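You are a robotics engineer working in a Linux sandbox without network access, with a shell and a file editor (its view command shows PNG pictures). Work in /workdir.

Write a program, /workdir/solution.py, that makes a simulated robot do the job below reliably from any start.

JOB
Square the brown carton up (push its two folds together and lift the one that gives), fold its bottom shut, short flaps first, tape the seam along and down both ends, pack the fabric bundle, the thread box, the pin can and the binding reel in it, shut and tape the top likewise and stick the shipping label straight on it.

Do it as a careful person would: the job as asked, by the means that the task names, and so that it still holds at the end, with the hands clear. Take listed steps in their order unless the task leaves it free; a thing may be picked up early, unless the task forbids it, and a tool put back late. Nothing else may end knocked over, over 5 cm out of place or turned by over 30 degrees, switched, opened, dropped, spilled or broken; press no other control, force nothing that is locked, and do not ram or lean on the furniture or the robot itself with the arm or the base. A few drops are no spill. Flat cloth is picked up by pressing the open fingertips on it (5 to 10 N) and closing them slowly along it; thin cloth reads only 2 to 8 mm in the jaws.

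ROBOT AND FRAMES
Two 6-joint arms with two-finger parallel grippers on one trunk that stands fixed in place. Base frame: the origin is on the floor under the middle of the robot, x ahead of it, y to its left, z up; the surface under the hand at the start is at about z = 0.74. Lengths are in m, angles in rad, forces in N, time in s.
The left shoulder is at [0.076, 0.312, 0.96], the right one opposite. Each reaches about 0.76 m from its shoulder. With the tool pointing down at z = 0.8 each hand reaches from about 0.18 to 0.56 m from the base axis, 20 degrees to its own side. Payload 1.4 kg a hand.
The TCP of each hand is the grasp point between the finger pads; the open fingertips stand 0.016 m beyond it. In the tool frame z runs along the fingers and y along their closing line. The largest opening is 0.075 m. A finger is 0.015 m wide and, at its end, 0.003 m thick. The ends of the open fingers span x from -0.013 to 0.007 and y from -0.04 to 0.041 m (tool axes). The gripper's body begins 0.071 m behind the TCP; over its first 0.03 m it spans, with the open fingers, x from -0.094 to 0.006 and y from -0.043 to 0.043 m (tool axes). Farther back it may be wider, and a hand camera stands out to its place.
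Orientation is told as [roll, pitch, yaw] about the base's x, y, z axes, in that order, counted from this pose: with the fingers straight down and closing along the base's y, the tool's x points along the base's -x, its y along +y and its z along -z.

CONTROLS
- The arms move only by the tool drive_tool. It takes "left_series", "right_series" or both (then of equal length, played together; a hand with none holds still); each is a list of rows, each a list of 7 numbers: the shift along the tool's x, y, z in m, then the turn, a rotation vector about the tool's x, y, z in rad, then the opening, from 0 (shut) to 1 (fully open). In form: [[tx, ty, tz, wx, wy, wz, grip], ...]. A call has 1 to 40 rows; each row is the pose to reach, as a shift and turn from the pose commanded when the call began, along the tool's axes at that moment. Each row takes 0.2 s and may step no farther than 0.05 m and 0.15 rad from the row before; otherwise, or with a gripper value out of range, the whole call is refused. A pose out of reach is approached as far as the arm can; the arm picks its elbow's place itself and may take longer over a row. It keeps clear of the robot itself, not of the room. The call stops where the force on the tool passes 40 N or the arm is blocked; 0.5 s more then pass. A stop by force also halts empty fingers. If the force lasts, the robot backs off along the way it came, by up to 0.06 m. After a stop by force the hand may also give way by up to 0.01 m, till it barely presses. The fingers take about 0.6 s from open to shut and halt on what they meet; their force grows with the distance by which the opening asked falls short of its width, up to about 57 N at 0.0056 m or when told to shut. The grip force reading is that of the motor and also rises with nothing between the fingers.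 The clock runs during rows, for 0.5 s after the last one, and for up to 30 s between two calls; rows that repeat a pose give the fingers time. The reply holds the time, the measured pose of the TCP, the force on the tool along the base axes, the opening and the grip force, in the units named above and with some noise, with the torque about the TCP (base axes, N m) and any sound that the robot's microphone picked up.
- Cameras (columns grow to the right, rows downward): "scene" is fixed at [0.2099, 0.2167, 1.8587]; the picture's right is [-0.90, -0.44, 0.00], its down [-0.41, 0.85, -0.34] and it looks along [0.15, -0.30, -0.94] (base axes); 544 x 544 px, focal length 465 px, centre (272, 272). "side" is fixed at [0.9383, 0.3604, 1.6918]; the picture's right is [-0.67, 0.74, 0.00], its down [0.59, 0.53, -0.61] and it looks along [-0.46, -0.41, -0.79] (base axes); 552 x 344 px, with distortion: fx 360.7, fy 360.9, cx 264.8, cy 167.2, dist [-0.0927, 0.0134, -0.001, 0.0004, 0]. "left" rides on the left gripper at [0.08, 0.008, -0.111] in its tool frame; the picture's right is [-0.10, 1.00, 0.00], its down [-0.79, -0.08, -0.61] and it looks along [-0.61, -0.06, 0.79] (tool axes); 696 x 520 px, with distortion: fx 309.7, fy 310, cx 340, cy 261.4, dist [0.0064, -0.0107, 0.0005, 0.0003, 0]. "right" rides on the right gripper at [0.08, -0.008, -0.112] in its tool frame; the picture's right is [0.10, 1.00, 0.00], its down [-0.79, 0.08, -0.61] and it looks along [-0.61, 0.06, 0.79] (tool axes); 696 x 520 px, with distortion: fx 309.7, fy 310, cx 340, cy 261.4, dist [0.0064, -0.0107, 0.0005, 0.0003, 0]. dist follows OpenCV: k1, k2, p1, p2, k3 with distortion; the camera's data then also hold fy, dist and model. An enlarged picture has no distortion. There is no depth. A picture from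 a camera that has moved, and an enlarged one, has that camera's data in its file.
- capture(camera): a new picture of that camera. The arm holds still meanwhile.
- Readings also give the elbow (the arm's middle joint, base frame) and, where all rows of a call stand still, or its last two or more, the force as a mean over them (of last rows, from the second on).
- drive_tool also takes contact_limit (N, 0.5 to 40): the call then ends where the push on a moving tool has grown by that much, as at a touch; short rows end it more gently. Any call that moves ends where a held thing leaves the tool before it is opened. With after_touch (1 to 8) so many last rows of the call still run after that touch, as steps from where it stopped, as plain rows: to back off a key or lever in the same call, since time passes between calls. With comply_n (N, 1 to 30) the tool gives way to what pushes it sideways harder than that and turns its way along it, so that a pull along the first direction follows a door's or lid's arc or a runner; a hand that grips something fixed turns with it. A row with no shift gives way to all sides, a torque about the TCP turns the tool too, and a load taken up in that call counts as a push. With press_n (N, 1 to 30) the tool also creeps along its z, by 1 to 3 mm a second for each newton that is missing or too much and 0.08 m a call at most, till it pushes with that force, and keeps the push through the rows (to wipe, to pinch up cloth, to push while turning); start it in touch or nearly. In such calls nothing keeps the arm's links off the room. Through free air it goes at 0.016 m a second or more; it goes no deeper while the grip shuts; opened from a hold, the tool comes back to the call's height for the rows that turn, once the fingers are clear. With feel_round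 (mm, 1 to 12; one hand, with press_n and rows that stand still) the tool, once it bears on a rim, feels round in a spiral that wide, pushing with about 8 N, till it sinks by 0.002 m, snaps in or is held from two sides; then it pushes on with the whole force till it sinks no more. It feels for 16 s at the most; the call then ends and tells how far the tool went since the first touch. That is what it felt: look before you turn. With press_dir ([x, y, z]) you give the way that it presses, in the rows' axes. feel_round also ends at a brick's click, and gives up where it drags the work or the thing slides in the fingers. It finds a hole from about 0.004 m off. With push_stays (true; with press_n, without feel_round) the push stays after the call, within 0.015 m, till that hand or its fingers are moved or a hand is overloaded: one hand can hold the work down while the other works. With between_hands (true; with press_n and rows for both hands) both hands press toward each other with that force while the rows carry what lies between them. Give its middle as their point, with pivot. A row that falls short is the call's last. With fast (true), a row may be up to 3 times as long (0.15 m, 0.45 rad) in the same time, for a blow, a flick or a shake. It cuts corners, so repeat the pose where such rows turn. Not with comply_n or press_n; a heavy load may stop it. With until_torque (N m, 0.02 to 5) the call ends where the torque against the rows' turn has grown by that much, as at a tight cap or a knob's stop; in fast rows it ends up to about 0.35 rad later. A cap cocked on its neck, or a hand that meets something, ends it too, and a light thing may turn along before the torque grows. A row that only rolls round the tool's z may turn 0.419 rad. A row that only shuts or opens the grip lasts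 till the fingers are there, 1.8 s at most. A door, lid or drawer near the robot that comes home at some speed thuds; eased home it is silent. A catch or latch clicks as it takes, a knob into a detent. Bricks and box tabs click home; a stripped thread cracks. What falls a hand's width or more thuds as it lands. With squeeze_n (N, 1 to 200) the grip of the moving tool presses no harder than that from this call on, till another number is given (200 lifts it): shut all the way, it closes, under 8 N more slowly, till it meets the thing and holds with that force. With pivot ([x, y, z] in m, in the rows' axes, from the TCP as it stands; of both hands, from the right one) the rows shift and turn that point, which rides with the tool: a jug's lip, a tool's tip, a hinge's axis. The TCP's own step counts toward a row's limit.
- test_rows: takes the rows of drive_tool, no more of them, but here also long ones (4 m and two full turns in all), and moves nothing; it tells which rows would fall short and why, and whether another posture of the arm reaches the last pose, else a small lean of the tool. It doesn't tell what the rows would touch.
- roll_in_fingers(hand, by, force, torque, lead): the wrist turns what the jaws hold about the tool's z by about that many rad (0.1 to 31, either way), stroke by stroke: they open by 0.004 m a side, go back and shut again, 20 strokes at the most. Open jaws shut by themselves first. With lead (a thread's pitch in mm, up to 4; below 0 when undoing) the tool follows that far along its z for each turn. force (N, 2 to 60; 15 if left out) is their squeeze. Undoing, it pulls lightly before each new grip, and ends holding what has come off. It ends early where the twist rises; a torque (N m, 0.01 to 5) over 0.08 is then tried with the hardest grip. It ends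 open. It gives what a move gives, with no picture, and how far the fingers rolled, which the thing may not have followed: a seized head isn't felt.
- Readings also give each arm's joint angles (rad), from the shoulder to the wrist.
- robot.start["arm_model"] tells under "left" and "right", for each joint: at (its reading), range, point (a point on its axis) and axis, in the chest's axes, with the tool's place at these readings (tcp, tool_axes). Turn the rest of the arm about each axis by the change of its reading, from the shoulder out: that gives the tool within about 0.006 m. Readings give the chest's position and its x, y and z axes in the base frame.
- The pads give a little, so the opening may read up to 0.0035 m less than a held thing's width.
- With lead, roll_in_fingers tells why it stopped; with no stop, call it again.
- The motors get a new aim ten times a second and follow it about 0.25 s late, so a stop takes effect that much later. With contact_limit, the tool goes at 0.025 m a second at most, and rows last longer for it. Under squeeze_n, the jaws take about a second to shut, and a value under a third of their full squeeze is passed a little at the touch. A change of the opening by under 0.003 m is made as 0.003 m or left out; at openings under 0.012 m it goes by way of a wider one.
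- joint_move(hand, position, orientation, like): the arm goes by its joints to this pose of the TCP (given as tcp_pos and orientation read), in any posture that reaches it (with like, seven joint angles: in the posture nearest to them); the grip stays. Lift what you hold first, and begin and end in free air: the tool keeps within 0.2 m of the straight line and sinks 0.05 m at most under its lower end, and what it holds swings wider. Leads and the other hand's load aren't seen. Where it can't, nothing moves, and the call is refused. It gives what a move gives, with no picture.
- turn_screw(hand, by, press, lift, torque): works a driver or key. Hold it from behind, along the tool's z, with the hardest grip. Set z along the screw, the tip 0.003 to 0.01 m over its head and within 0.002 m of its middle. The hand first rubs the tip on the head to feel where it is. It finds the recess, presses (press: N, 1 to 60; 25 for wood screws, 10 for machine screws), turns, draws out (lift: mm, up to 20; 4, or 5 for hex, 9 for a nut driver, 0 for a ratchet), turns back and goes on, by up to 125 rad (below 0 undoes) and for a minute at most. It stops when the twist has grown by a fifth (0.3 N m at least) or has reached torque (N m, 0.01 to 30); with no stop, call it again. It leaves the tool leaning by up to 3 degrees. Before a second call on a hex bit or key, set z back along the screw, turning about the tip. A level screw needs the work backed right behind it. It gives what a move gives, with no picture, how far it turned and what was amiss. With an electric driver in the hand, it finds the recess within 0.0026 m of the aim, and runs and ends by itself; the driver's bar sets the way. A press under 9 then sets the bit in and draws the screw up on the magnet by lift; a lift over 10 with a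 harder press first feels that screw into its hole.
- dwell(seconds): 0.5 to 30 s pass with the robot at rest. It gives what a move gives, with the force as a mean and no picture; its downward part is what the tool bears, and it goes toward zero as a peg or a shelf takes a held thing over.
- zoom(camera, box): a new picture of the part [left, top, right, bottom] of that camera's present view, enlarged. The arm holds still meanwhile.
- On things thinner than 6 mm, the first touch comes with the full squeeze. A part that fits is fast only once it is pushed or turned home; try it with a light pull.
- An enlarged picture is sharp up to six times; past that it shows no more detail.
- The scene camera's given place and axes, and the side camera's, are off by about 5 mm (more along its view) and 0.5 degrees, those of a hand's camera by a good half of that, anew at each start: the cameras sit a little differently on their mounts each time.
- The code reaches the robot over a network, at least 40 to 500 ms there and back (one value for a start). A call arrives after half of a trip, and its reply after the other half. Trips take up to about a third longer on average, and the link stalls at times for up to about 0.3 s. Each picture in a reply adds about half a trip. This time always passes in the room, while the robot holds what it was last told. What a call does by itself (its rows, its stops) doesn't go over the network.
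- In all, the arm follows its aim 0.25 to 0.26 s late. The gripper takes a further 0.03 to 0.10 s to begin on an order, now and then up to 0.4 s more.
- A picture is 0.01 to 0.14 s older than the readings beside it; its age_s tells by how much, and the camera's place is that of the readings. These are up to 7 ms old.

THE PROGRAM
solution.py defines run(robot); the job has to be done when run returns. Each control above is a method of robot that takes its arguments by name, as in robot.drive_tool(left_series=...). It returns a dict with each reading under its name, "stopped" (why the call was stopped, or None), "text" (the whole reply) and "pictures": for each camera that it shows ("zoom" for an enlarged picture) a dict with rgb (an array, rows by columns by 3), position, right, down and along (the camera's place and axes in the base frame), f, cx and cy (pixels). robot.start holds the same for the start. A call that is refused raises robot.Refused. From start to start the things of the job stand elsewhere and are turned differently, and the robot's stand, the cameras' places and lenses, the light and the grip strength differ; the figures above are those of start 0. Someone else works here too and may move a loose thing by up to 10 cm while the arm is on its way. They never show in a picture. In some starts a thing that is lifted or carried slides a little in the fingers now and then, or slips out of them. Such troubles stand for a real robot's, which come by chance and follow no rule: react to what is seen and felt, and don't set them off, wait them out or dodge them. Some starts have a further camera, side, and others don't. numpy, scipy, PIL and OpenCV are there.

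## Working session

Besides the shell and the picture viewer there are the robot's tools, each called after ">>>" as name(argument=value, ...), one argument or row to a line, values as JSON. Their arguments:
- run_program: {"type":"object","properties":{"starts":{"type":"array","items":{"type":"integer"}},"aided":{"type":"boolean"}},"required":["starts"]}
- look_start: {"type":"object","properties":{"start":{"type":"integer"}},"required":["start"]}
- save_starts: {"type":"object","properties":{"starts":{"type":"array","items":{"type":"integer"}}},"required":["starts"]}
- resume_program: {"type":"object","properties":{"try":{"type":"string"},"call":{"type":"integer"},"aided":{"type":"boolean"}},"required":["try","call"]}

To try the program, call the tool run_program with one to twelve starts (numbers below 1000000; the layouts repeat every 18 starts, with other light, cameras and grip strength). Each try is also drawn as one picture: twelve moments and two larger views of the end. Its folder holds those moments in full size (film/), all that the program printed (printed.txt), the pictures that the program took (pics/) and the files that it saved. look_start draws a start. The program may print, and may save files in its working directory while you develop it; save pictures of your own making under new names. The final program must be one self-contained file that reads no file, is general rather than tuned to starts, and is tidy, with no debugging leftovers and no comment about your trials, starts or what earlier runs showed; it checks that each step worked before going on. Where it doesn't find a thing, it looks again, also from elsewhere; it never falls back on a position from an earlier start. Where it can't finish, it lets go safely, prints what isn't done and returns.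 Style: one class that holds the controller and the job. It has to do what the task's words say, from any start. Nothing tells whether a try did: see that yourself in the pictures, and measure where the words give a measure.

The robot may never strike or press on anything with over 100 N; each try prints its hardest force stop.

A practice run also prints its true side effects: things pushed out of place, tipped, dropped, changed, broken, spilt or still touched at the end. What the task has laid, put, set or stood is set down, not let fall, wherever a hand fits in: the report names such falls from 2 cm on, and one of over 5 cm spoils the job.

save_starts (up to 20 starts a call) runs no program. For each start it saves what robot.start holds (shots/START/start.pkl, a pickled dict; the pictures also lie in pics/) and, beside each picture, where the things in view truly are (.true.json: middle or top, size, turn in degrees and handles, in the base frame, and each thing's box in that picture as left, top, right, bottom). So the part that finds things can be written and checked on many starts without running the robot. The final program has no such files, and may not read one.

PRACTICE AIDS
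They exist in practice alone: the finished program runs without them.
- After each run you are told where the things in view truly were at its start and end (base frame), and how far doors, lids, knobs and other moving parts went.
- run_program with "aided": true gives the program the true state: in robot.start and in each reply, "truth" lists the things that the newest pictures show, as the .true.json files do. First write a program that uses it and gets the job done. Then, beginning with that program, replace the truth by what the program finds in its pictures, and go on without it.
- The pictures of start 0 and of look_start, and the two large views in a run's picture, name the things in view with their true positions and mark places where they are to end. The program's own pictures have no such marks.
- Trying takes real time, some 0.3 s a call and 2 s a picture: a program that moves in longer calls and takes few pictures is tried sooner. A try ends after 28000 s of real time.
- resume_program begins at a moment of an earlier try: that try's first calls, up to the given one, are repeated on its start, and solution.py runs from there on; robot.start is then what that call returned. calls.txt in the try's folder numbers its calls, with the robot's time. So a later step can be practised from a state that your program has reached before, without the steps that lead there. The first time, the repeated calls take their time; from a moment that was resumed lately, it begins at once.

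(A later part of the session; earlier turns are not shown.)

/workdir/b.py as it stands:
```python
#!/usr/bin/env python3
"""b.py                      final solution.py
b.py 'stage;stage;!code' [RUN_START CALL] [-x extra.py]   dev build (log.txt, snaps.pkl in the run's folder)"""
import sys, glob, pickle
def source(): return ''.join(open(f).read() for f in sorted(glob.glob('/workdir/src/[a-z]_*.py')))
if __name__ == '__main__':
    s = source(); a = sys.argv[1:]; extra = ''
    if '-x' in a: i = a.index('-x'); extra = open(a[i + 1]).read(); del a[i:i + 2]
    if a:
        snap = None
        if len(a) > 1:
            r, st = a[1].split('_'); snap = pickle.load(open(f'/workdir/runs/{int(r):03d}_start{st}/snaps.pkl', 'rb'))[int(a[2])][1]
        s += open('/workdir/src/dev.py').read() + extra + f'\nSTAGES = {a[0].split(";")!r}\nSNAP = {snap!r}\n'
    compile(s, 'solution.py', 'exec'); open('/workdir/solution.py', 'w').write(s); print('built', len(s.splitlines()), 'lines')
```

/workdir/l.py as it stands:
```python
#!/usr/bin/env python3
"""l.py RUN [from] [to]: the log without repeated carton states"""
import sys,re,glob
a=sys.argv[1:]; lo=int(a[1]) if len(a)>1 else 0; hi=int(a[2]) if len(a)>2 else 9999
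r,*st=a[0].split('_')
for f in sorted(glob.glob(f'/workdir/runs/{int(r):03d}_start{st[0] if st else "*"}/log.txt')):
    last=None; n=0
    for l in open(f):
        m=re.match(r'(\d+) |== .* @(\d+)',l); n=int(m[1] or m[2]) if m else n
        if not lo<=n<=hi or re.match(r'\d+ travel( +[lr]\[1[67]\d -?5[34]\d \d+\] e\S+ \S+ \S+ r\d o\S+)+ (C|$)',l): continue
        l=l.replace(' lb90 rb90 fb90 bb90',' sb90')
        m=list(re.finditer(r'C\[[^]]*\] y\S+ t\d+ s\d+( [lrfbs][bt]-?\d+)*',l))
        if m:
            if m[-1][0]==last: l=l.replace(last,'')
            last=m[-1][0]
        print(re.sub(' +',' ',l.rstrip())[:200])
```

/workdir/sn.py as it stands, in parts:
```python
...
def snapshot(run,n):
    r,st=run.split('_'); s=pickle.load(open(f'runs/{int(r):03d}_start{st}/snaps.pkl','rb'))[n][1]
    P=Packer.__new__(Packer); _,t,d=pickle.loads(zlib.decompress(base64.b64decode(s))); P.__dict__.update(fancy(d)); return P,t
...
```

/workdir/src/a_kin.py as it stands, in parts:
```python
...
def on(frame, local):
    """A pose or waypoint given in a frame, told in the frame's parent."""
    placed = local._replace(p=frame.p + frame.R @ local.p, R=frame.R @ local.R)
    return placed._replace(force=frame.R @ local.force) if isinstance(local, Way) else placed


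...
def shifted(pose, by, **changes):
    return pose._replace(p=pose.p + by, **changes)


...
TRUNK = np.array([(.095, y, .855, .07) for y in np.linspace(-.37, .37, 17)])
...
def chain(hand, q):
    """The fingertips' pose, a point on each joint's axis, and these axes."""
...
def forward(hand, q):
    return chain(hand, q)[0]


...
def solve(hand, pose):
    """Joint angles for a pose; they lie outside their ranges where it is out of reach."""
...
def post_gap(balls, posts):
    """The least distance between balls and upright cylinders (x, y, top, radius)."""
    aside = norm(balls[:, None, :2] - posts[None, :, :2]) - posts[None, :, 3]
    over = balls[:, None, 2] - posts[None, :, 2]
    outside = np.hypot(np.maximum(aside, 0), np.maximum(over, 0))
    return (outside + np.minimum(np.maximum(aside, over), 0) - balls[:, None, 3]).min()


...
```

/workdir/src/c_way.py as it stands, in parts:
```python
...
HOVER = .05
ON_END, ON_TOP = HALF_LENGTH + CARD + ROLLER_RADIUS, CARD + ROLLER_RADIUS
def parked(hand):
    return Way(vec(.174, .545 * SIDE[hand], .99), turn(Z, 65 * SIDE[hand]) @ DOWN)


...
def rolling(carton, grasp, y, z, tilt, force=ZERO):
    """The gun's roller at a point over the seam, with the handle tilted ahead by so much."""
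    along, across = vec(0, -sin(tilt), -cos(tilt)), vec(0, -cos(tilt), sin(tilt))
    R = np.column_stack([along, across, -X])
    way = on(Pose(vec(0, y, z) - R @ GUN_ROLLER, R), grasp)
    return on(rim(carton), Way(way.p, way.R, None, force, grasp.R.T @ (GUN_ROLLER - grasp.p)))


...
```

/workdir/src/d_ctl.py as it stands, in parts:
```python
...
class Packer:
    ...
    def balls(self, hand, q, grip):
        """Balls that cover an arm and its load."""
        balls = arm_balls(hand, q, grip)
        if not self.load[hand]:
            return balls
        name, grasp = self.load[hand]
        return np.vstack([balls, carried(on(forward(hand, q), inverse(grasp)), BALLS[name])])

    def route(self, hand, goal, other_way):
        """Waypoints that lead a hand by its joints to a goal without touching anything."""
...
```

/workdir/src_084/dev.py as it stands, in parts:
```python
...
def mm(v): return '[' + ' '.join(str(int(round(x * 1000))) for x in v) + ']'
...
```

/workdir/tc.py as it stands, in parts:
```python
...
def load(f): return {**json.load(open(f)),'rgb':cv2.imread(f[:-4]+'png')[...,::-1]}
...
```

```bash
cd /workdir; sed -n 200,360p src/a_kin.py; sed -n 1,200p src/b_vis.py
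```

```text
def hand_balls(pose, grip):
    """Balls that cover the gripper and its camera."""
    x, z, r = FINGER_BALLS.T
    fingers = [np.column_stack([x, side * (grip * JAWS / 2 + r * .8), z, r]) for side in (1, -1)]
    return carried(pose, np.vstack([*fingers, PALM_BALLS]))


def arm_balls(hand, q, grip):
    """Balls that cover the whole arm."""
    pose, (_, shoulder, elbow, knuckle, wrist, _), axes = chain(hand, q)
    links = [(*(shoulder + (elbow - shoulder) * t), .04) for t in (.5, .75, 1)]
    links += [(*(elbow + (knuckle - elbow) * t), .033) for t in np.arange(1, 6) / 6]
    links += [(*knuckle, .045), (*(knuckle + wrist) / 2, .035)]
    links += [(*(wrist + axes[4] * SIDE[hand] * d), .032) for d in (.035, .068)]
    return np.vstack([hand_balls(pose, grip), links])


def ball_gap(a, b):
    return (norm(a[:, None, :3] - b[None, :, :3]) - a[:, None, 3] - b[None, :, 3]).min()


def level_gap(a, b):
    return ball_gap(a * vec(1, 1, 0, 1), b * vec(1, 1, 0, 1))


def post_gap(balls, posts):
    """The least distance between balls and upright cylinders (x, y, top, radius)."""
    aside = norm(balls[:, None, :2] - posts[None, :, :2]) - posts[None, :, 3]
    over = balls[:, None, 2] - posts[None, :, 2]
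    outside = np.hypot(np.maximum(aside, 0), np.maximum(over, 0))
    return (outside + np.minimum(np.maximum(aside, over), 0) - balls[:, None, 3]).min()


# ---------------------------------------------------------------- the things

# The carton's frame lies in the middle of its walls, with y along its length and z toward
# the flaps that are up. Its walls, and their flaps, go round as near, left, far, right.
# The skew is the angle between the walls; up and down tell how far each flap is folded in.
Carton = namedtuple('Carton', 'p R skew up down')
HALF_LENGTH, HALF_WIDTH, HALF_HEIGHT, FLAP, CARD = .1015, .078, .0435, .0784, .0035
NEAR, LEFT, FAR, RIGHT = range(4)
END = {'left': LEFT, 'right': RIGHT}
OPEN, SHUT = (0, 0, 0, 0), (90, 90, 90, 90)
ON_ITS_SIDE = np.column_stack([Z, Y, -X])

GUN, LABEL = 'tape gun', 'shipping label'
ITEMS = {'fabric bundle': vec(.104, .053, .033), 'thread box': vec(.09, .046, .03),
         'pin can': vec(.052, .052, .026), 'binding reel': vec(.055, .055, .034)}
LABEL_THIRD, LABEL_WIDTH, LABEL_HEIGHT, LABEL_DROOP = .038, .076, .075, (0, 20, 25)
# The gun's frame lies on the table under the handle's front end, with x toward the roller.
GUN_MIDDLE, GUN_WEIGHT, HANDLE_WIDTH = .029, 3.9, .022
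GUN_ROLL, GUN_ROLLER, ROLLER_RADIUS = vec(.06, .029, GUN_MIDDLE), vec(.167, -.03, GUN_MIDDLE), .012
GUN_HUB, HUB_RADIUS = vec(.06, .0267, .051), .036

# Upright cylinders (x, y, top, radius) that cover each thing; the label's cover its feeder.
POSTS = {name: np.array([(x * (length - width) * .55, 0, height, width * (.5 if length == width else .58))
                         for x in (-1, 0, 1)]) for name, (length, width, height) in ITEMS.items()}
POSTS[GUN] = np.array([(x, 0, .045, .014) for x in np.linspace(-.117, 0, 7)]
                      + [(.06, .029, .058, .054), (.125, -.005, .055, .022), (.16, -.022, .058, .02)])
POSTS[LABEL] = np.array([(x, y, LABEL_HEIGHT, .02) for x in np.linspace(-.04, .07, 5)
                         for y in np.linspace(-.044, .044, 4)])
# Balls that cover each thing while it is carried.
BALLS = {name: POSTS[name] * vec(1, 1, .5, 1) for name in ITEMS}
BALLS[GUN] = np.array([(x, 0, GUN_MIDDLE, .018) for x in np.linspace(-.113, 0, 6)]
                      + [(*(GUN_ROLL + turn(Z, angle) @ X * .028), .033) for angle in range(0, 360, 60)]
                      + [(.13, -.005, GUN_MIDDLE, .027), (.16, -.022, GUN_MIDDLE, .028)])
BALLS[LABEL] = np.array([(x, y, z, .01) for x, z in ((-.04, 0), (0, -.005), (.05, -.02)) for y in (-.03, .03)])


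def standing(x, y, yaw, skew=90, up=OPEN, down=OPEN):
    """The upright carton, on its open flaps or on a shut face."""
    height = HALF_HEIGHT + (FLAP if down == OPEN else CARD / 2)
    return Carton(*lying(x, y, yaw, TABLE + height), skew, up, down)


def on_its_side(x, y, yaw, skew, down=OPEN):
    """The carton on a long wall with open flaps toward the robot; at a skew of 2 it is flat."""
    height = HALF_WIDTH * sin(skew) + CARD
    return Carton(vec(x, y, TABLE + height), turn(Z, yaw) @ ON_ITS_SIDE, skew, OPEN, down)


def heading(carton):
    """The carton's yaw; at 0 its length runs across in front of the robot."""
    return bearing(np.cross(carton.R[:, 1], Z))


def changed(carton, dx, dy, yaw, skew=0):
    """The carton slid, turned and sheared by so much, still resting on the table."""
    rise = HALF_WIDTH * (sin(carton.skew + skew) - sin(carton.skew)) * carton.R[2, 0]
    return shifted(carton, vec(dx, dy, rise), R=turn(Z, yaw) @ carton.R, skew=carton.skew + skew)


def upright(carton):
    return carton.R[2, 2] > .5


def shears(carton):
    """Whether the carton is opened, with no folded flap to keep it square."""
    return carton.skew > 3 and carton.up == carton.down == OPEN


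def sheared(carton, *changes):
    return [changed(carton, 0, 0, 0, change) for change in changes]


def rim(carton):
    """The frame in the middle between the hinges of the upper long flaps."""
    return on(carton, Pose(Z * HALF_HEIGHT, np.eye(3)))


def blocks_on(frame, blocks):
    """Blocks, each a middle and three half edges, given in a frame, told in its parent."""
    placed = np.array(blocks) @ frame.R.T
    placed[:, 0] += frame.p
    return placed


def hinge(carton, wall):
    """The frame in the middle of a wall's upper crease, with x inward and z up."""
    if wall in (NEAR, FAR):
        middle = vec(sin(carton.skew), -cos(carton.skew), 0) * HALF_WIDTH * (wall - 1)
        return on(carton, lying(*middle[:2], 90 * wall, HALF_HEIGHT))
    return on(carton, lying(0, HALF_LENGTH * (2 - wall), carton.skew + 90 * (wall + 1), HALF_HEIGHT - CARD))


def panels(carton):
    """The carton's walls and flaps as blocks."""
    blocks = []
    for wall in (NEAR, LEFT, FAR, RIGHT):
        half, height = (HALF_WIDTH, HALF_HEIGHT - CARD) if wall % 2 else (HALF_LENGTH, HALF_HEIGHT)
        middle = vec(-CARD / 2, 0, -height)
        local = [(middle, Y * half, Z * height, X * CARD / 2)]
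        for end, angle in ((Z, carton.up[wall]), (-Z, carton.down[wall])):
            flap, face = end * cos(angle) + X * sin(angle), end * sin(angle) - X * cos(angle)
            local.append((middle + end * height + flap * FLAP / 2, Y * (half - .003),
                          flap * FLAP / 2, face * CARD / 2))
        blocks.append(blocks_on(hinge(carton, wall), local))
    return np.vstack(blocks)


def label_blocks(droop):
    """The label's thirds as blocks, each sloping down by its angle."""
    halves = np.array([turn(Y, angle) @ X * LABEL_THIRD / 2 for angle in droop])
    middles = 2 * halves.cumsum(0) - halves - X * 1.5 * LABEL_THIRD
    return [(middle, half, Y * LABEL_WIDTH / 2, ZERO) for middle, half in zip(middles, halves)]


def carton_posts(carton):
    grid = np.array([(1, a, b, 0) for a in np.linspace(-.9, .9, 7) for b in (-1, 0, 1)])
    points = (grid @ panels(carton)).reshape(-1, 3)
    return np.column_stack([points, np.full(len(points), .01)])


# ---------------------------------------------------------------- pictures

# A picture, balanced so that the table is white, with its camera's pose (right, down, along) and lens.
View = namedtuple('View', 'p R focal centre bend image')
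# A picture redrawn as seen from straight above: rows run along x and columns along y, 1 mm apart.
Plan = namedtuple('Plan', 'corner image')
WORKTOP = vec(.5, 0, 0), vec(.35, .75)  # the middle and the half size of what is looked at

# A block is a middle and three half edges; these weights give its corners and points along its edges.
CORNERS = np.array([(1, *signs) for signs in itertools.product((-1, 1), repeat=3)])
EDGE_MARKS = [(np.insert(vec(1, *signs), axis, t), np.eye(4)[axis]) for axis, count in ((1, 18), (2, 8))
              for signs in itertools.product((-1, 1), repeat=2) for t in np.linspace(-.9, .9, count)]
EDGE_POINTS, EDGE_RUNS = np.array(EDGE_MARKS).swapaxes(0, 1)
OPEN_TIPS = np.array([(.007, -.039, .001), (.007, .039, .001)])
FAIR_FIT, GOOD_FIT = .42, .6


def table_colour(rgb):
    pixels = rgb[::4, ::4].reshape(-1, 3).astype(float)
    grey = pixels[np.ptp(pixels, axis=1) < .22 * pixels.max(1)]
    if len(grey) < 50:
        return np.full(3, 180.)
    return np.median(grey[grey.sum(1) >= .7 * np.percentile(grey.sum(1), 90)], axis=0)


def view_of(picture):
    rgb = np.asarray(picture['rgb'])
    axes = Rotation.from_matrix(np.column_stack([picture[k] for k in ('right', 'down', 'along')])).as_matrix()
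    return View(vec(*picture['position']), axes, vec(picture['f'], picture.get('fy', picture['f'])),
                vec(picture['cx'], picture['cy']) - .5, tuple(picture.get('dist', (0, 0)))[:2],
                (rgb / table_colour(rgb)).astype(np.float32))


def project(view, points):
    local = (points - view.p) @ view.R
    flat = np.clip(local[..., :2] / np.maximum(local[..., 2:], 1e-3), -1.5, 1.5)
    square = (flat ** 2).sum(-1, keepdims=True)
    return flat * (1 + view.bend[0] * square + view.bend[1] * square ** 2) * view.focal + view.centre


def ground(view, pixels, z):
    """Where the rays through these pixels meet the level z."""
    flat = (pixels - view.centre) / view.focal
    rays = np.concatenate([flat, np.ones_like(flat[..., :1])], -1) @ view.R.T
    return view.p + rays * (z - view.p[2]) / np.minimum(rays[..., 2:], -1e-3)


def sample(image, pixels, order=1, outside=0):
    return map_coordinates(image, [pixels[..., 1], pixels[..., 0]], order=order, cval=outside)


def plan_of(view, middle, half, z):
    corner = middle[:2] - half
    x, y = np.meshgrid(*[c + np.arange(round(h * 2000)) / 1000 for c, h in zip(corner, half)], indexing='ij')
    pixels = project(view, np.stack([x, y, np.full_like(x, z)], -1)).astype(np.float32)
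    return Plan(corner, cv2.remap(view.image, pixels, None, cv2.INTER_LINEAR))


def shares(image):
    """The shares of red, green and blue in each pixel, and its brightness."""
    smooth = cv2.GaussianBlur(image, (0, 0), .8)
    total = smooth.sum(2) + .05
    return (*np.moveaxis(smooth, 2, 0) / total, total / 3)


def brownness(image):
    r, g, b, _ = shares(image)
    return np.clip(np.minimum(r - g, g - b) / .07 - .15, 0, 1)


def bare(image):
    """Where an image has the table's colour."""
    r, g, b, light = shares(image)
    return (np.ptp([r, g, b], axis=0) < .05) & (light > .62)


def disc(diameter):
    return cv2.getStructuringElement(cv2.MORPH_ELLIPSE, (diameter, diameter))


def clear(image):
    """Where a plan's image shows bare table, with no print or edge."""
    light = cv2.GaussianBlur(image.mean(2), (0, 0), 1)
    return bare(image) & (cv2.morphologyEx(light, cv2.MORPH_BLACKHAT, disc(9)) < .1)


def patches(plan, mask, bridge=3):
    """The pose, with x along the longer side, and the size of the rectangle round each patch."""
    mask = cv2.morphologyEx(mask.astype(np.uint8), cv2.MORPH_OPEN, np.ones((2, 2)))
    count, labels, stats, _ = cv2.connectedComponentsWithStats(cv2.dilate(mask, disc(bridge)))
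    for i in range(1, count):
        if stats[i, cv2.CC_STAT_AREA] > 300:
            points = np.argwhere((labels == i) & (mask > 0)).astype(np.float32) - .5
            middle, size, angle = cv2.minAreaRect(points)
            pose = lying(*(plan.corner + vec(*middle) / 1000), angle + 90 * (size[1] > size[0]))
            yield pose, vec(max(size), min(size)) / 1000


def patch_like(plan, mask, size, bridge=3, slack=.022):
    """The pose of the patch that has about this size, or None."""
    misfits = [(abs(found - size[:2] - .003).max(), pose) for pose, found in patches(plan, mask, bridge)]
    misfit, pose = min(misfits, key=lambda pair: pair[0], default=(1, None))
    return pose if misfit < slack else None


def bright_disc(plan, radius):
    """The pose of a printed disc that is brighter than what lies all round it, or None."""
    light = cv2.GaussianBlur(plan.image[..., 1], (0, 0), 1)
    score = np.zeros_like(light)
    for angle in range(0, 360, 10):
        inner, outer = (np.roll(light, (-round(r * cos(angle)), -round(r * sin(angle))), (0, 1))
                        for r in (radius * 1000 - 2.5, radius * 1000 + 2.5))
        score += np.clip((inner - outer) / .06, -1, 1) / 36
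    score *= cv2.erode(light, disc(25)) < .85 * cv2.dilate(light, disc(25))
    score *= cv2.blur(plan.image.min(2), (31, 31)) > .75
    score = cv2.GaussianBlur(score, (0, 0), 1)
    best = np.unravel_index(score.argmax(), score.shape)
    return lying(*(plan.corner + vec(*best) / 1000), 0) if score[best] > .7 else None


def detect_item(name, view, middle, half):
    size = ITEMS[name]
    if name == 'binding reel':
        return bright_disc(plan_of(view, middle, half, TABLE + size[2]), size[0] / 2)
    plan = plan_of(view, middle, half, TABLE + size[2] * (1 if name == 'fabric bundle' else .55))
    r, g, b, light = shares(plan.image)
    if name == 'fabric bundle':
        return patch_like(plan, (b - g > .025) & (r - g > .08) & (r > b) & (light > .55), size, 51)
    if name == 'thread box':
        return patch_like(plan, g - np.maximum(r, b) > .025, size, 45)
    return patch_like(plan, (b - g > .06) & (g > r), size, 15, .014)


def detect_gun(view, middle, half):
    def red_part(z, size):
        plan = plan_of(view, middle, half, TABLE + z)
        r, g, b, _ = shares(plan.image)
        return patch_like(plan, (r - np.maximum(g, b) > .2) & (abs(g - b) < .08), size, slack=.018)

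    hub, handle = red_part(.055, vec(.073, .073)), red_part(GUN_MIDDLE, vec(.13, .03))
    if hub is None or handle is None:
        return None
    along = handle.R[:, 0] * np.sign((hub.p - handle.p) @ handle.R[:, 0])
    origin = handle.p + along * ((hub.p - handle.p) @ along - GUN_ROLL[0])
    gun = lying(*origin[:2], bearing(along))
    return gun if norm((on(inverse(gun), hub).p - GUN_ROLL)[:2]) < .012 else None


def detect_label(view, middle, half):
    """The label, bright with the dark feeder on three sides; x points away from its free end."""
    plan = plan_of(view, middle, half, TABLE + LABEL_HEIGHT)
    light = plan.image.mean(2)[::3, ::3]
    dark = ((light < .6) & (light > .02)).astype(np.float32)
    grid = np.dstack([*np.mgrid[-30:31, -30:31] * .003, np.zeros((61, 61))])
    found = []
    for yaw in range(-90, 91, 6):
        x, y, _ = np.moveaxis(grid @ turn(Z, yaw), 2, 0)
        paper = (abs(x) < .057) & (abs(y) < .038)
        feeder = (x > -.025) & (x < .075) & (abs(y) < .056) & ~paper
        score = cv2.filter2D(dark, -1, feeder / feeder.sum() - paper / paper.sum())
        found.append((score.max(), *np.unravel_index(score.argmax(), score.shape), yaw))
    score, *cell, yaw = max(found)
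    if score < .55:
        return None
    label = fit_label(view, lying(*(plan.corner + vec(*cell) * .003), yaw, TABLE + LABEL_HEIGHT))
    return label and shifted(label, -Z * LABEL_HEIGHT)


def detect(name, view, middle, half):
    """A thing's pose within a rectangle of the table, or None."""
    if name == GUN:
        return detect_gun(view, middle, half)
    return detect_label(view, middle, half) if name == LABEL else detect_item(name, view, middle, half)


def silhouette(view, blocks, shrink=1):
    mask = np.zeros([n // shrink for n in view.image.shape[:2]], np.uint8)
    for corners in (project(view, CORNERS @ blocks) + .5) / shrink - .5:
        cv2.fillConvexPoly(mask, cv2.convexHull(np.int32(corners * 16)), 1, shift=4)
    return mask


def edge_points(blocks):
    return (EDGE_POINTS @ blocks).reshape(-1, 3)


def match_outline(view, blocks, inside, shade, usable, reach):
    """Which edge points lie on the blocks' outline, the edge found beside each, and its normal.

    `inside` is high on the thing; `shade` also falls at its edge and tells where exactly.
    """
    points, mask = edge_points(blocks), silhouette(view, blocks)
    pixels = project(view, points)
    runs = project(view, points + (EDGE_RUNS @ blocks).reshape(-1, 3) * .01) - pixels
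    normals = runs[:, ::-1] * vec(1, -1) / (norm(runs)[:, None] + 1e-9)
    ahead, behind = (sample(mask, pixels + normals * d, 0, 1) for d in (1.5, -1.5))
    which = np.flatnonzero(ahead != behind)
    normals = (normals * np.where(ahead, -1, 1)[:, None])[which, None]
```

```bash
cd /workdir; cat sn.py; cat dr.py; sed -n 200,350p src/b_vis.py | grep -n "^def \|\"\"\""; ./l.py 89_115 178 192 | cut -c1-200
```

```text
import b; exec(b.source()+open('src/dev.py').read())
def snapshot(run,n):
    r,st=run.split('_'); s=pickle.load(open(f'runs/{int(r):03d}_start{st}/snaps.pkl','rb'))[n][1]
    P=Packer.__new__(Packer); _,t,d=pickle.loads(zlib.decompress(base64.b64decode(s))); P.__dict__.update(fancy(d)); return P,t
import json, glob
from PIL import Image
def picture(f):
    f=f.rsplit('.',1)[0]; d=json.load(open(f+'.json')); d['rgb']=np.array(Image.open(f+'.png').convert('RGB')); return view_of(d)
def blockgap(balls,blk):
    ax=np.array([unit(v) for v in blk[1:]]); h=norm(blk[1:]); d=abs((balls[:,:3]-blk[0])@ax.T)-h
    return (norm(np.maximum(d,0))-balls[:,3])
#!/usr/bin/env python3
"""dr.py 'stages' starts...: kinematic dry run with perfect sensing; prints reach/clearance warnings. -v prints the log"""
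import sys, pickle, os, numpy as np, b, traceback
V = '-v' in sys.argv; args = [a for a in sys.argv[1:] if a != '-v']
def one(n):
    g = {}; exec(b.source() + open('src/dev.py').read(), g); globals().update({k: v for k, v in g.items() if k[0] != '_' and k not in ('b', 'sys')})
    out = {}
    def where(): return '/'.join([f.name for f in traceback.extract_stack() if f.filename == '<string>' and f.name not in ('g', 'play', 'move', 'go', 'both', 'call', 'run', '<module>', '<genexpr>', '<lambda>', 'logged', 'attempt', 'work', 'job')][-2:])
    def warn(kind, v): k = (where(), kind); out[k] = min(out.get(k, 9), v)
    class Rb:
        Refused = OSError
        def __init__(s): s.start = pickle.load(open(f'shots/{n}/start.pkl', 'rb'))
        def drive_tool(s, **k):
            for h in SIDE:
                if h + '_series' in k:
                    a = np.array(k[h + '_series']); d = np.diff(np.vstack([np.zeros(7), a]), axis=0)
                    if norm(d[:, :3]).max() > .05: warn('LONG ROW', 0)
                    T[0] += len(a) * .2 / (1 + ('left_series' in k and 'right_series' in k))
            T[0] += .7
            return {'stopped': None, 'text': '', **{h + '_joint angles': np.insert(solve(h, P.way[h]), 2, 0) for h in SIDE}, **{h + '_opening': .03 for h in SIDE}}
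        def __getattr__(s, name): return lambda **k: {'stopped': None, 'pictures': {**s.start['pictures'], 'zoom': s.start['pictures']['scene']}}
    T = [0]; P = Packer(Rb()); P.overview = lambda: P.whole
    def search(name):
        import json, glob
        t = {x['name']: x for f in glob.glob(f'shots/{n}/**/*.true.json', recursive=True) for x in json.load(open(f))["things"]}
        t = t.get('red tape gun' if name == GUN else name) or (print(n, 'unknown', name) or {'centre': [.5, -.7], 'yaw': 0})
        P.things[name] = on(lying(*t['centre'][:2], t['yaw']), lying(-.03 * (name == GUN), -.018 * (name == GUN), 0, 0))
    P.search = search
    cache = f'/tmp/map{n}.pkl'
    if os.path.exists(cache): P.park(); P.__dict__.update(fancy(pickle.load(open(cache, 'rb'))))
    else: g['require'] = lambda *a: 0; P.map_table(); pickle.dump(plain({k: getattr(P, k) for k in ('things', 'carton', 'edge', 'room')}), open(cache, 'wb'))
    pts = vec(.15, -.75) + np.dstack(np.indices((700, 1500))) / 1000; dep = P.over_table(pts)
    P.room = Plan(vec(.15, -.75), cv2.distanceTransform(((dep > 0) & (dep < .43) & (abs(pts[..., 1]) < .55)).astype(np.uint8), cv2.DIST_L2, 3) / 1000); P.survey = lambda *a: 0
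    def req(c, m):
        if not c and any(w in m for w in ('reach', 'free way', 'no room', 'cannot be')): warn(m, 0)
    g['require'] = req
    def fc(*gs, **k):
        P.park(); P.carton = min(gs, key=lambda c: abs(c.skew - P.carton.skew)); return P.carton
    P.find_carton = fc; P.find = lambda name: P.things[name]; P.look_closely = P.gauge_gun = lambda *a: True
    g['snap'] = lambda *a: 0; P.on_its_bottom = lambda: upright(fc(P.carton)); g['fit_label'] = lambda v, guess, *a, **k: guess; g['taped_share'] = lambda *a: 1; P.last_seen['carton'] = None
    mv = P.move
    def move(*st, **k):
        for s in st:
            a = dict(P.way); mv(s, **k)
            for h in s:
                qa = solve(h, P.way[h]); qa = qa + P.deflection(h, qa, P.way[h].force, P.way[h].at); m = min(margin(h, P.way[h]), (qa - LOWEST).min(), (HIGHEST - qa).min())
                if m < .04: warn('margin ' + h + ' j%d' % (1 + np.minimum(solve(h, P.way[h]) - LOWEST, HIGHEST - solve(h, P.way[h])).argmin()), m)
            for t in (.33, .67, 1):
                B = {h: P.balls(h, solve(h, a[h]) * (1 - t) + solve(h, P.way[h]) * t, P.way[h].grip) for h in SIDE}
                if (d := ball_gap(*B.values())) < .022: warn('arms', d)
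                for h in s:
                    if (d := post_gap(B[h], P.posts('carton', *P.things))) < .01: warn('trunk ' + h, d)
                    if LABEL in P.things and 'take_label' not in where() and (d := post_gap(B[h], carried(P.things[LABEL], POSTS[LABEL]))) < .012: warn('feeder ' + h, d)
    P.move = move
    if os.path.exists('dr_patch.py'): exec(open('dr_patch.py').read(), g, {'P': P})
    try:
        for name in args[0].split(';'): exec('self.' + name + '()' * (name[-1] != ')') if name[0] != '!' else name[1:], g, {'self': P})
    except Exception as e: out[('EXC', repr(e) + str([f.name for f in traceback.extract_tb(e.__traceback__)][-3:]))] = 0
    return '\n'.join([l for l in LOG if V or 'SPOT' in l or 'ZONE' in l] * ('-q' not in os.environ.get('Q', '')) + [f'{n}: {T[0]:.0f}s ' + '; '.join(f'{k[0]} {k[1]} {v:.3f}' for k, v in out.items())])
if __name__ == '__main__':
    from multiprocessing import Pool
    with Pool(2, maxtasksperchild=1) as p:
        for r in p.imap(one, [int(a) for a in args[1:]] or range(18)): print(r)
13:def misses(view, points, match):
14:    """By how many pixels the matched points miss their edges."""
19:def fit_outline(view, shape, spread, inside, shade, usable, reaches):
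20:    """The parameters for which the blocks `shape(parameters)` have the outline seen, and their match."""
29:def fit_label(view, guess, droop=ZERO, height_spread=1e-5):
30:    """The label's pose, parallel to the guess and against a darker ground, or None."""
46:def best_shift(view, blocks, evidence, far):
47:    """The level shift, up to `far`, that lays the blocks on the most evidence, and how much that is."""
60:def card_edges(view):
61:    """Two images that fall at the card's edge: its brownness, and its lack of blue."""
65:def fit_carton(view, guesses, usable, far):
66:    """The carton that explains the picture best, and how well, from 0 to 1."""
85:def taped_share(view, carton):
86:    """How much of the upper seam shows tape, which is redder than card, on both of its sides."""
93:def gapes(view, middle):
94:    """Whether the carton shows its shaded inside at this place, rather than a wall."""
98:def table_edge(plan):
99:    """The line x = a + b * y along which the table ends toward the robot, as (a, b)."""
107:def fingertips(views, expected):
108:    """The pixels of the dark fingers' tips, which stay in place in all of a hand's views."""
117:def likeness(known, seen, usable):
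118:    """The best correlation of a plan's image with a larger one, and the shift that gives it."""
132:def hub_offset(view):
133:    """How far the dark ring round the gun's hub lies off its place, in a view given in the gun's frame."""
178 SEEN tape gun [602 -391] y50 true [618 -390 769] y49.0 t0
180 travel r[589 -441 806] e[3 -3 2] r1 o60.9 C[472 -23 862] y52 t90 s89 lb88 rb88 fb48 bb47
181 like 0.72 [2 0 0]
182 pick r[587 -439 756] e[0 0 2] r0 o60.9
183 grip r[586 -438 751] e[-1 1 -2] r0 o21.8
184 pick r[586 -437 799] e[-2 2 -5] r1 o21.8
185 travel l[428 7 980] e[1 3 -1] r1 o74.8
186 hold_seam l[425 6 905] e[-2 2 -5] r1 o74.2 C[472 -23 862] y52 t90 s89 lb90 rb88 fb90 bb89
187 travel r[579 -117 855] e[-5 -2 -1] r1 o21.8 C[471 -24 862] y52 t90 s89 lb90 rb88 fb90 bb89
188 hub [ 7.4 -0.4 -4.6]
189 roll r[553 -94 851] e[-3 0 -5] r1 o21.8 C[471 -24 862] y52 t90 s89 lb90 rb88 fb90 bb90 ROLLER [-2 -115 -55]
190 roll r[552 -95 891] e[-4 -4 -11] r2 o21.8 heard: rip, rip ROLLER [-6 -116 -15]
191 roll r[533 -75 917] e[-22 16 -2] r5 o21.8 ROLLER [-1 -90 12]
192 roll r[480 -39 916] e[1 -7 -5] r1 o21.8 heard: rip, rip ROLLER [-4 -25 10]
```

```bash
cd /workdir; export OMP_NUM_THREADS=1; cat > t_r.py <<'E'
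from sn import *
S=pickle.load(open('runs/089_start115/snaps.pkl','rb')); print({k:v[0] for k,v in S.items() if k>170})
n=[k for k,v in S.items() if v[0]=='tape'][0]
P,_=snapshot('89_115',n); Q,_=snapshot('89_115',212)
P.load=Q.load; P.carton=Q.carton; P.things=Q.things
w=rolling(P.carton,P.load['right'][1],ON_END+.03,.05,45)._replace(grip=0); P.way['right']=w
P.way['left']=parked('left')._replace(grip=.3)
goal=shifted(on(P.gun_spot,P.load['right'][1])._replace(grip=0),Z*HOVER)
r=P.route('right',goal,P.way['left'])
for x in [w]+r: print(mm(x.p), solve('right',x), x.R[:,2])
ks=[solve('right',x) for x in [w]+r]
for a,b_ in zip(ks,ks[1:]):
  for q in np.linspace(a,b_,12):
    B=P.balls('right',q,0); pts=chain('right',q)[1]
    print(q, mm(forward('right',q).p), 'trunk %.3f'%post_gap(B,TRUNK), mm(pts[2]),mm(pts[3]),mm(pts[4]))
print(Q.readings['right_joint angles']); print(Q.readings['text'][:1500])
E
python3 t_r.py
```

```text
{171: 'tape', 212: 'end'}
[269 150 1108] [ 1.416  0.103  1.804 -0.047  2.272 -0.621] [ 0.751  0.624 -0.218]
[227 59 1328] [ 1.517  0.105  0.805  0.979  2.369 -0.579] [ 0.751  0.624 -0.218]
[491 -409 1022] [-0.47   0.494  1.081  1.425  1.251  1.812] [ 0.262  0.22  -0.94 ]
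[588 -434 802] [-0.422  1.098  0.893  1.063  1.27   1.86 ] [ 0.198  0.236 -0.951]
[ 1.416  0.103  1.804 -0.047  2.272 -0.621] [269 150 1108] trunk 0.185 [67 -253 1223] [106 -5 1198] [117 65 1177]
[ 1.425  0.103  1.713  0.046  2.281 -0.617] [266 151 1131] trunk 0.195 [67 -253 1223] [104 -4 1221] [114 66 1200]
[ 1.434  0.103  1.623  0.139  2.29  -0.613] [262 151 1153] trunk 0.196 [66 -253 1223] [101 -4 1244] [110 66 1223]
[ 1.443  0.103  1.532  0.233  2.298 -0.609] [259 148 1176] trunk 0.196 [66 -253 1223] [98 -7 1267] [107 63 1245]
[ 1.452  0.103  1.441  0.326  2.307 -0.606] [255 144 1198] trunk 0.196 [66 -253 1223] [94 -11 1289] [103 59 1267]
[ 1.462  0.104  1.35   0.419  2.316 -0.602] [251 137 1219] trunk 0.196 [65 -253 1223] [91 -18 1311] [99 52 1289]
[ 1.471  0.104  1.259  0.512  2.325 -0.598] [247 129 1240] trunk 0.196 [65 -253 1223] [87 -27 1332] [94 44 1310]
[ 1.48   0.104  1.168  0.606  2.334 -0.594] [242 118 1260] trunk 0.196 [64 -253 1223] [84 -37 1352] [90 33 1330]
[ 1.489  0.104  1.078  0.699  2.342 -0.591] [238 106 1279] trunk 0.196 [64 -253 1223] [81 -49 1371] [86 21 1348]
[ 1.498  0.104  0.987  0.792  2.351 -0.587] [234 92 1297] trunk 0.196 [63 -253 1223] [77 -63 1389] [82 7 1366]
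[ 1.508  0.104  0.896  0.885  2.36  -0.583] [231 76 1313] trunk 0.196 [63 -253 1223] [74 -79 1405] [78 -9 1382]
[ 1.517  0.105  0.805  0.979  2.369 -0.579] [227 59 1328] trunk 0.196 [63 -252 1223] [71 -96 1420] [75 -26 1397]
[ 1.517  0.105  0.805  0.979  2.369 -0.579] [227 59 1328] trunk 0.196 [63 -252 1223] [71 -96 1420] [75 -26 1397]
[ 1.336  0.14   0.83   1.019  2.267 -0.362] [277 54 1289] trunk 0.196 [73 -245 1221] [112 -81 1409] [128 -15 1379]
[ 1.155  0.175  0.855  1.06   2.165 -0.145] [326 37 1250] trunk 0.195 [87 -240 1220] [159 -76 1397] [185 -17 1361]
[0.975 0.211 0.88  1.1   2.064 0.073] [371 10 1211] trunk 0.194 [102 -238 1218] [209 -81 1384] [242 -31 1341]
[0.794 0.246 0.906 1.141 1.962 0.29 ] [411 -26 1176] trunk 0.193 [119 -240 1216] [259 -98 1371] [298 -58 1322]
[0.613 0.281 0.931 1.181 1.86  0.507] [444 -69 1143] trunk 0.192 [136 -246 1214] [307 -126 1356] [348 -97 1302]
[0.433 0.317 0.956 1.222 1.759 0.725] [469 -117 1114] trunk 0.190 [153 -257 1211] [349 -166 1340] [390 -148 1281]
[0.252 0.352 0.981 1.263 1.657 0.942] [488 -169 1089] trunk 0.189 [168 -272 1208] [384 -216 1324] [422 -207 1261]
[0.072 0.388 1.006 1.303 1.555 1.159] [500 -225 1068] trunk 0.187 [179 -291 1204] [409 -275 1307] [441 -273 1240]
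[-0.109  0.423  1.031  1.344  1.454  1.377] [505 -284 1051] trunk 0.185 [188 -314 1201] [423 -340 1289] [447 -342 1219]
[-0.29   0.458  1.056  1.384  1.352  1.594] [503 -346 1035] trunk 0.183 [191 -339 1197] [422 -408 1270] [439 -413 1199]
[-0.47   0.494  1.081  1.425  1.251  1.812] [491 -409 1022] trunk 0.181 [189 -366 1192] [408 -477 1251] [417 -482 1178]
[-0.47   0.494  1.081  1.425  1.251  1.812] [491 -409 1022] trunk 0.181 [189 -366 1192] [408 -477 1251] [417 -482 1178]
[-0.466  0.549  1.064  1.392  1.252  1.816] [504 -414 1005] trunk 0.178 [201 -371 1185] [422 -482 1235] [431 -486 1162]
[-0.462  0.603  1.047  1.359  1.254  1.82 ] [516 -418 987] trunk 0.174 [212 -376 1177] [435 -487 1218] [444 -491 1144]
[-0.457  0.658  1.03   1.326  1.256  1.825] [527 -422 969] trunk 0.169 [223 -380 1169] [447 -491 1200] [456 -495 1126]
[-0.453  0.713  1.013  1.293  1.258  1.829] [537 -425 950] trunk 0.165 [233 -384 1160] [459 -494 1181] [467 -498 1108]
[-0.449  0.768  0.996  1.26   1.259  1.834] [547 -428 930] trunk 0.160 [243 -388 1150] [470 -497 1162] [478 -501 1088]
[-0.444  0.823  0.979  1.228  1.261  1.838] [556 -430 910] trunk 0.155 [253 -392 1140] [481 -500 1142] [488 -504 1068]
[-0.44   0.878  0.961  1.195  1.263  1.842] [564 -432 889] trunk 0.149 [262 -395 1129] [490 -502 1121] [497 -506 1048]
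[-0.435  0.933  0.944  1.162  1.264  1.847] [571 -433 868] trunk 0.144 [270 -398 1117] [499 -504 1101] [506 -507 1027]
[-0.431  0.988  0.927  1.129  1.266  1.851] [578 -434 846] trunk 0.138 [278 -400 1105] [506 -505 1079] [513 -508 1005]
[-0.427  1.043  0.91   1.096  1.268  1.856] [583 -434 824] trunk 0.132 [286 -403 1093] [513 -506 1057] [519 -509 984]
[-0.422  1.098  0.893  1.063  1.27   1.86 ] [588 -434 802] trunk 0.127 [293 -405 1080] [519 -506 1035] [525 -509 962]
[1.388, 0.463, 0.0, 0.354, 0.986, 2.229, -0.545]
clock: 544.4
left_tcp_pos: [0.1775, 0.5577, 1.0049]
left_orientation: [-0.007, -0.045, 1.181]
left_ft_force: [1.5, 0.9, -2.0]
left_ft_torque: [0.04, -0.04, 0.04]
left_opening: 0.0225
left_grasp_force: 0.1
left_joint angles: [-1.15, 0.175, 0.0, 1.531, 1.393, 1.566, 0.031]
left_elbow: [0.0868, 0.3599, 1.22]
right_tcp_pos: [0.2601, 0.124, 1.3267]
right_orientation: [-1.286, -0.86, 2.068]
right_ft_force: [-1.4, -4.4, -8.4]
right_ft_torque: [0.32, 0.23, -0.05]
right_opening: 0.0218
right_grasp_force: 54.1
right_joint angles: [1.388, 0.463, 0.0, 0.354, 0.986, 2.229, -0.545]
right_elbow: [0.0849, -0.164, 1.1961]
right joints allow a turn about the tool's z of: [0.0, -1.396]
chest position: [0.0, 0.0001, 0.96]
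chest axes: [[1.0, 0.0, -0.0001], [0.0, 1.0, 0.0], [0.0001, 0.0, 1.0]]
```

```bash
cd /workdir; export OMP_NUM_THREADS=1; ls runs/088_start115/pics | grep png | tr '\n' ' ' | cut -c1-1500; echo; ls runs/088_start114/pics | grep png | tr '\n' ' '| cut -c500-1800; echo; for s in 109 110 111 112 113 116 117 119 123 126; do echo $s $(cat runs/088_start$s/printed.txt); done; cat mont.py
```

```text
000_left.png 000_right.png 000_scene.png 000_side.png 004_zoom.png 006_zoom.png 007_zoom.png 008_zoom.png 009_zoom.png 012_left.png 014_left.png 017_left.png 019_left.png 022_left.png 024_left.png 027_left.png 029_left.png 034_right.png 036_right.png 039_right.png 041_right.png 044_zoom.png 045_zoom.png 046_zoom.png 047_zoom.png 048_zoom.png 049_zoom.png 050_zoom.png 052_zoom.png 053_zoom.png 054_zoom.png 055_zoom.png 058_left.png 059_right.png 062_zoom.png 063_zoom.png 064_zoom.png 065_zoom.png 066_zoom.png 070_right.png 084_zoom.png 085_zoom.png 086_zoom.png 087_zoom.png 088_zoom.png 091_right.png 093_right.png 095_right.png 098_zoom.png 101_right.png 103_right.png 115_zoom.png 116_zoom.png 119_right.png 121_right.png 133_zoom.png 139_zoom.png 145_zoom.png 160_zoom.png 169_zoom.png 180_zoom.png 187_zoom.png 205_zoom.png 217_zoom.png 223_zoom.png 224_zoom.png 225_zoom.png 226_zoom.png 227_zoom.png 228_zoom.png 230_right.png 233_right.png 241_right.png 

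t.png 070_zoom.png 071_zoom.png 072_zoom.png 073_zoom.png 074_zoom.png 077_right.png 090_zoom.png 091_zoom.png 095_right.png 107_zoom.png 113_zoom.png 124_zoom.png 125_zoom.png 132_zoom.png 142_zoom.png 143_zoom.png 149_zoom.png 160_zoom.png 161_zoom.png 167_zoom.png 

109
110
111
112 Trying again, as a move was stopped in row 3 (right hand): the force on the tool passed its limit at 40 N (the readings are from after the stop); the commanded pose is now the measured one.
113
116
117 Trying again, as a move was stopped in row 2 (right hand): the force on the tool passed its limit at 40 N (the readings are from after the stop); the commanded pose is now the measured one. Trying again, as a thing has slipped out of the jaws.
119 Trying again, as a thing has slipped out of the jaws.
123
126
#!/usr/bin/env python3
"""mont.py out.png cols width files..."""
import sys
from PIL import Image, ImageDraw
out, cols, w = sys.argv[1], int(sys.argv[2]), int(sys.argv[3])
ims=[]
for f in sys.argv[4:]:
    im=Image.open(f).convert('RGB'); h=int(im.height*w/im.width); im=im.resize((w,h),Image.LANCZOS)
    d=ImageDraw.Draw(im); d.rectangle([0,0,110,12],fill=(0,0,0)); d.text((2,0),f.split('/')[-1][:-4],fill=(255,255,0)); ims.append(im)
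rows=[ims[i:i+cols] for i in range(0,len(ims),cols)]
H=sum(max(i.height for i in r) for r in rows)
W=Image.new('RGB',(w*cols,H)); y=0
for r in rows:
    for k,i in enumerate(r): W.paste(i,(k*w,y))
    y+=max(i.height for i in r)
W.save(out)
```

View /workdir/runs/088_start114/film.png

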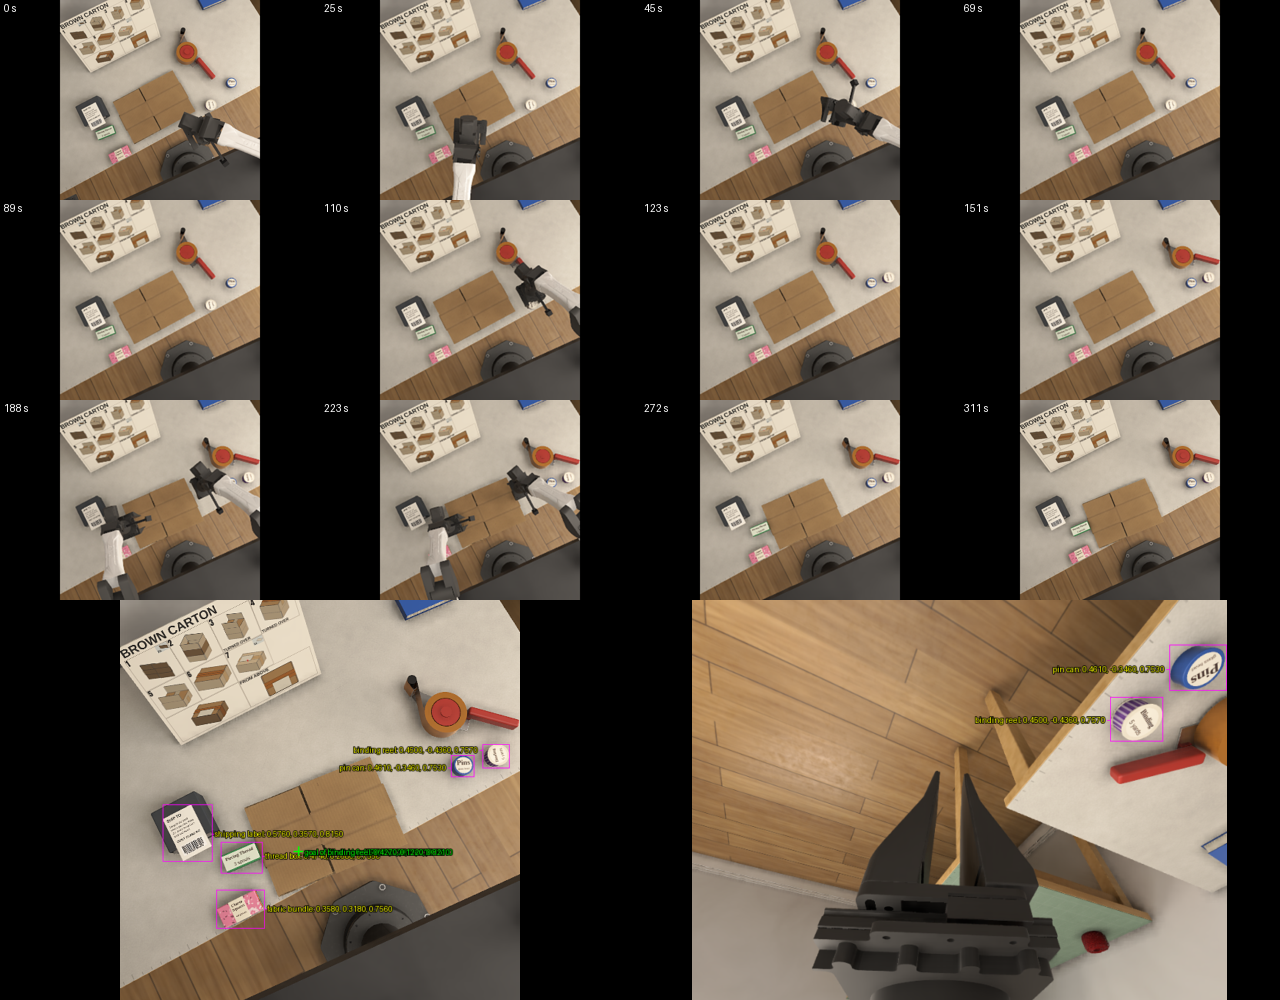

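```bash
cd /workdir; export OMP_NUM_THREADS=1; d=runs/088_start115/pics; python3 mont.py v/m.png 3 430 $d/070_right.png $d/098_zoom.png $d/091_right.png $d/093_right.png $d/115_zoom.png $d/000_scene.png
```

```text
(no output)
```

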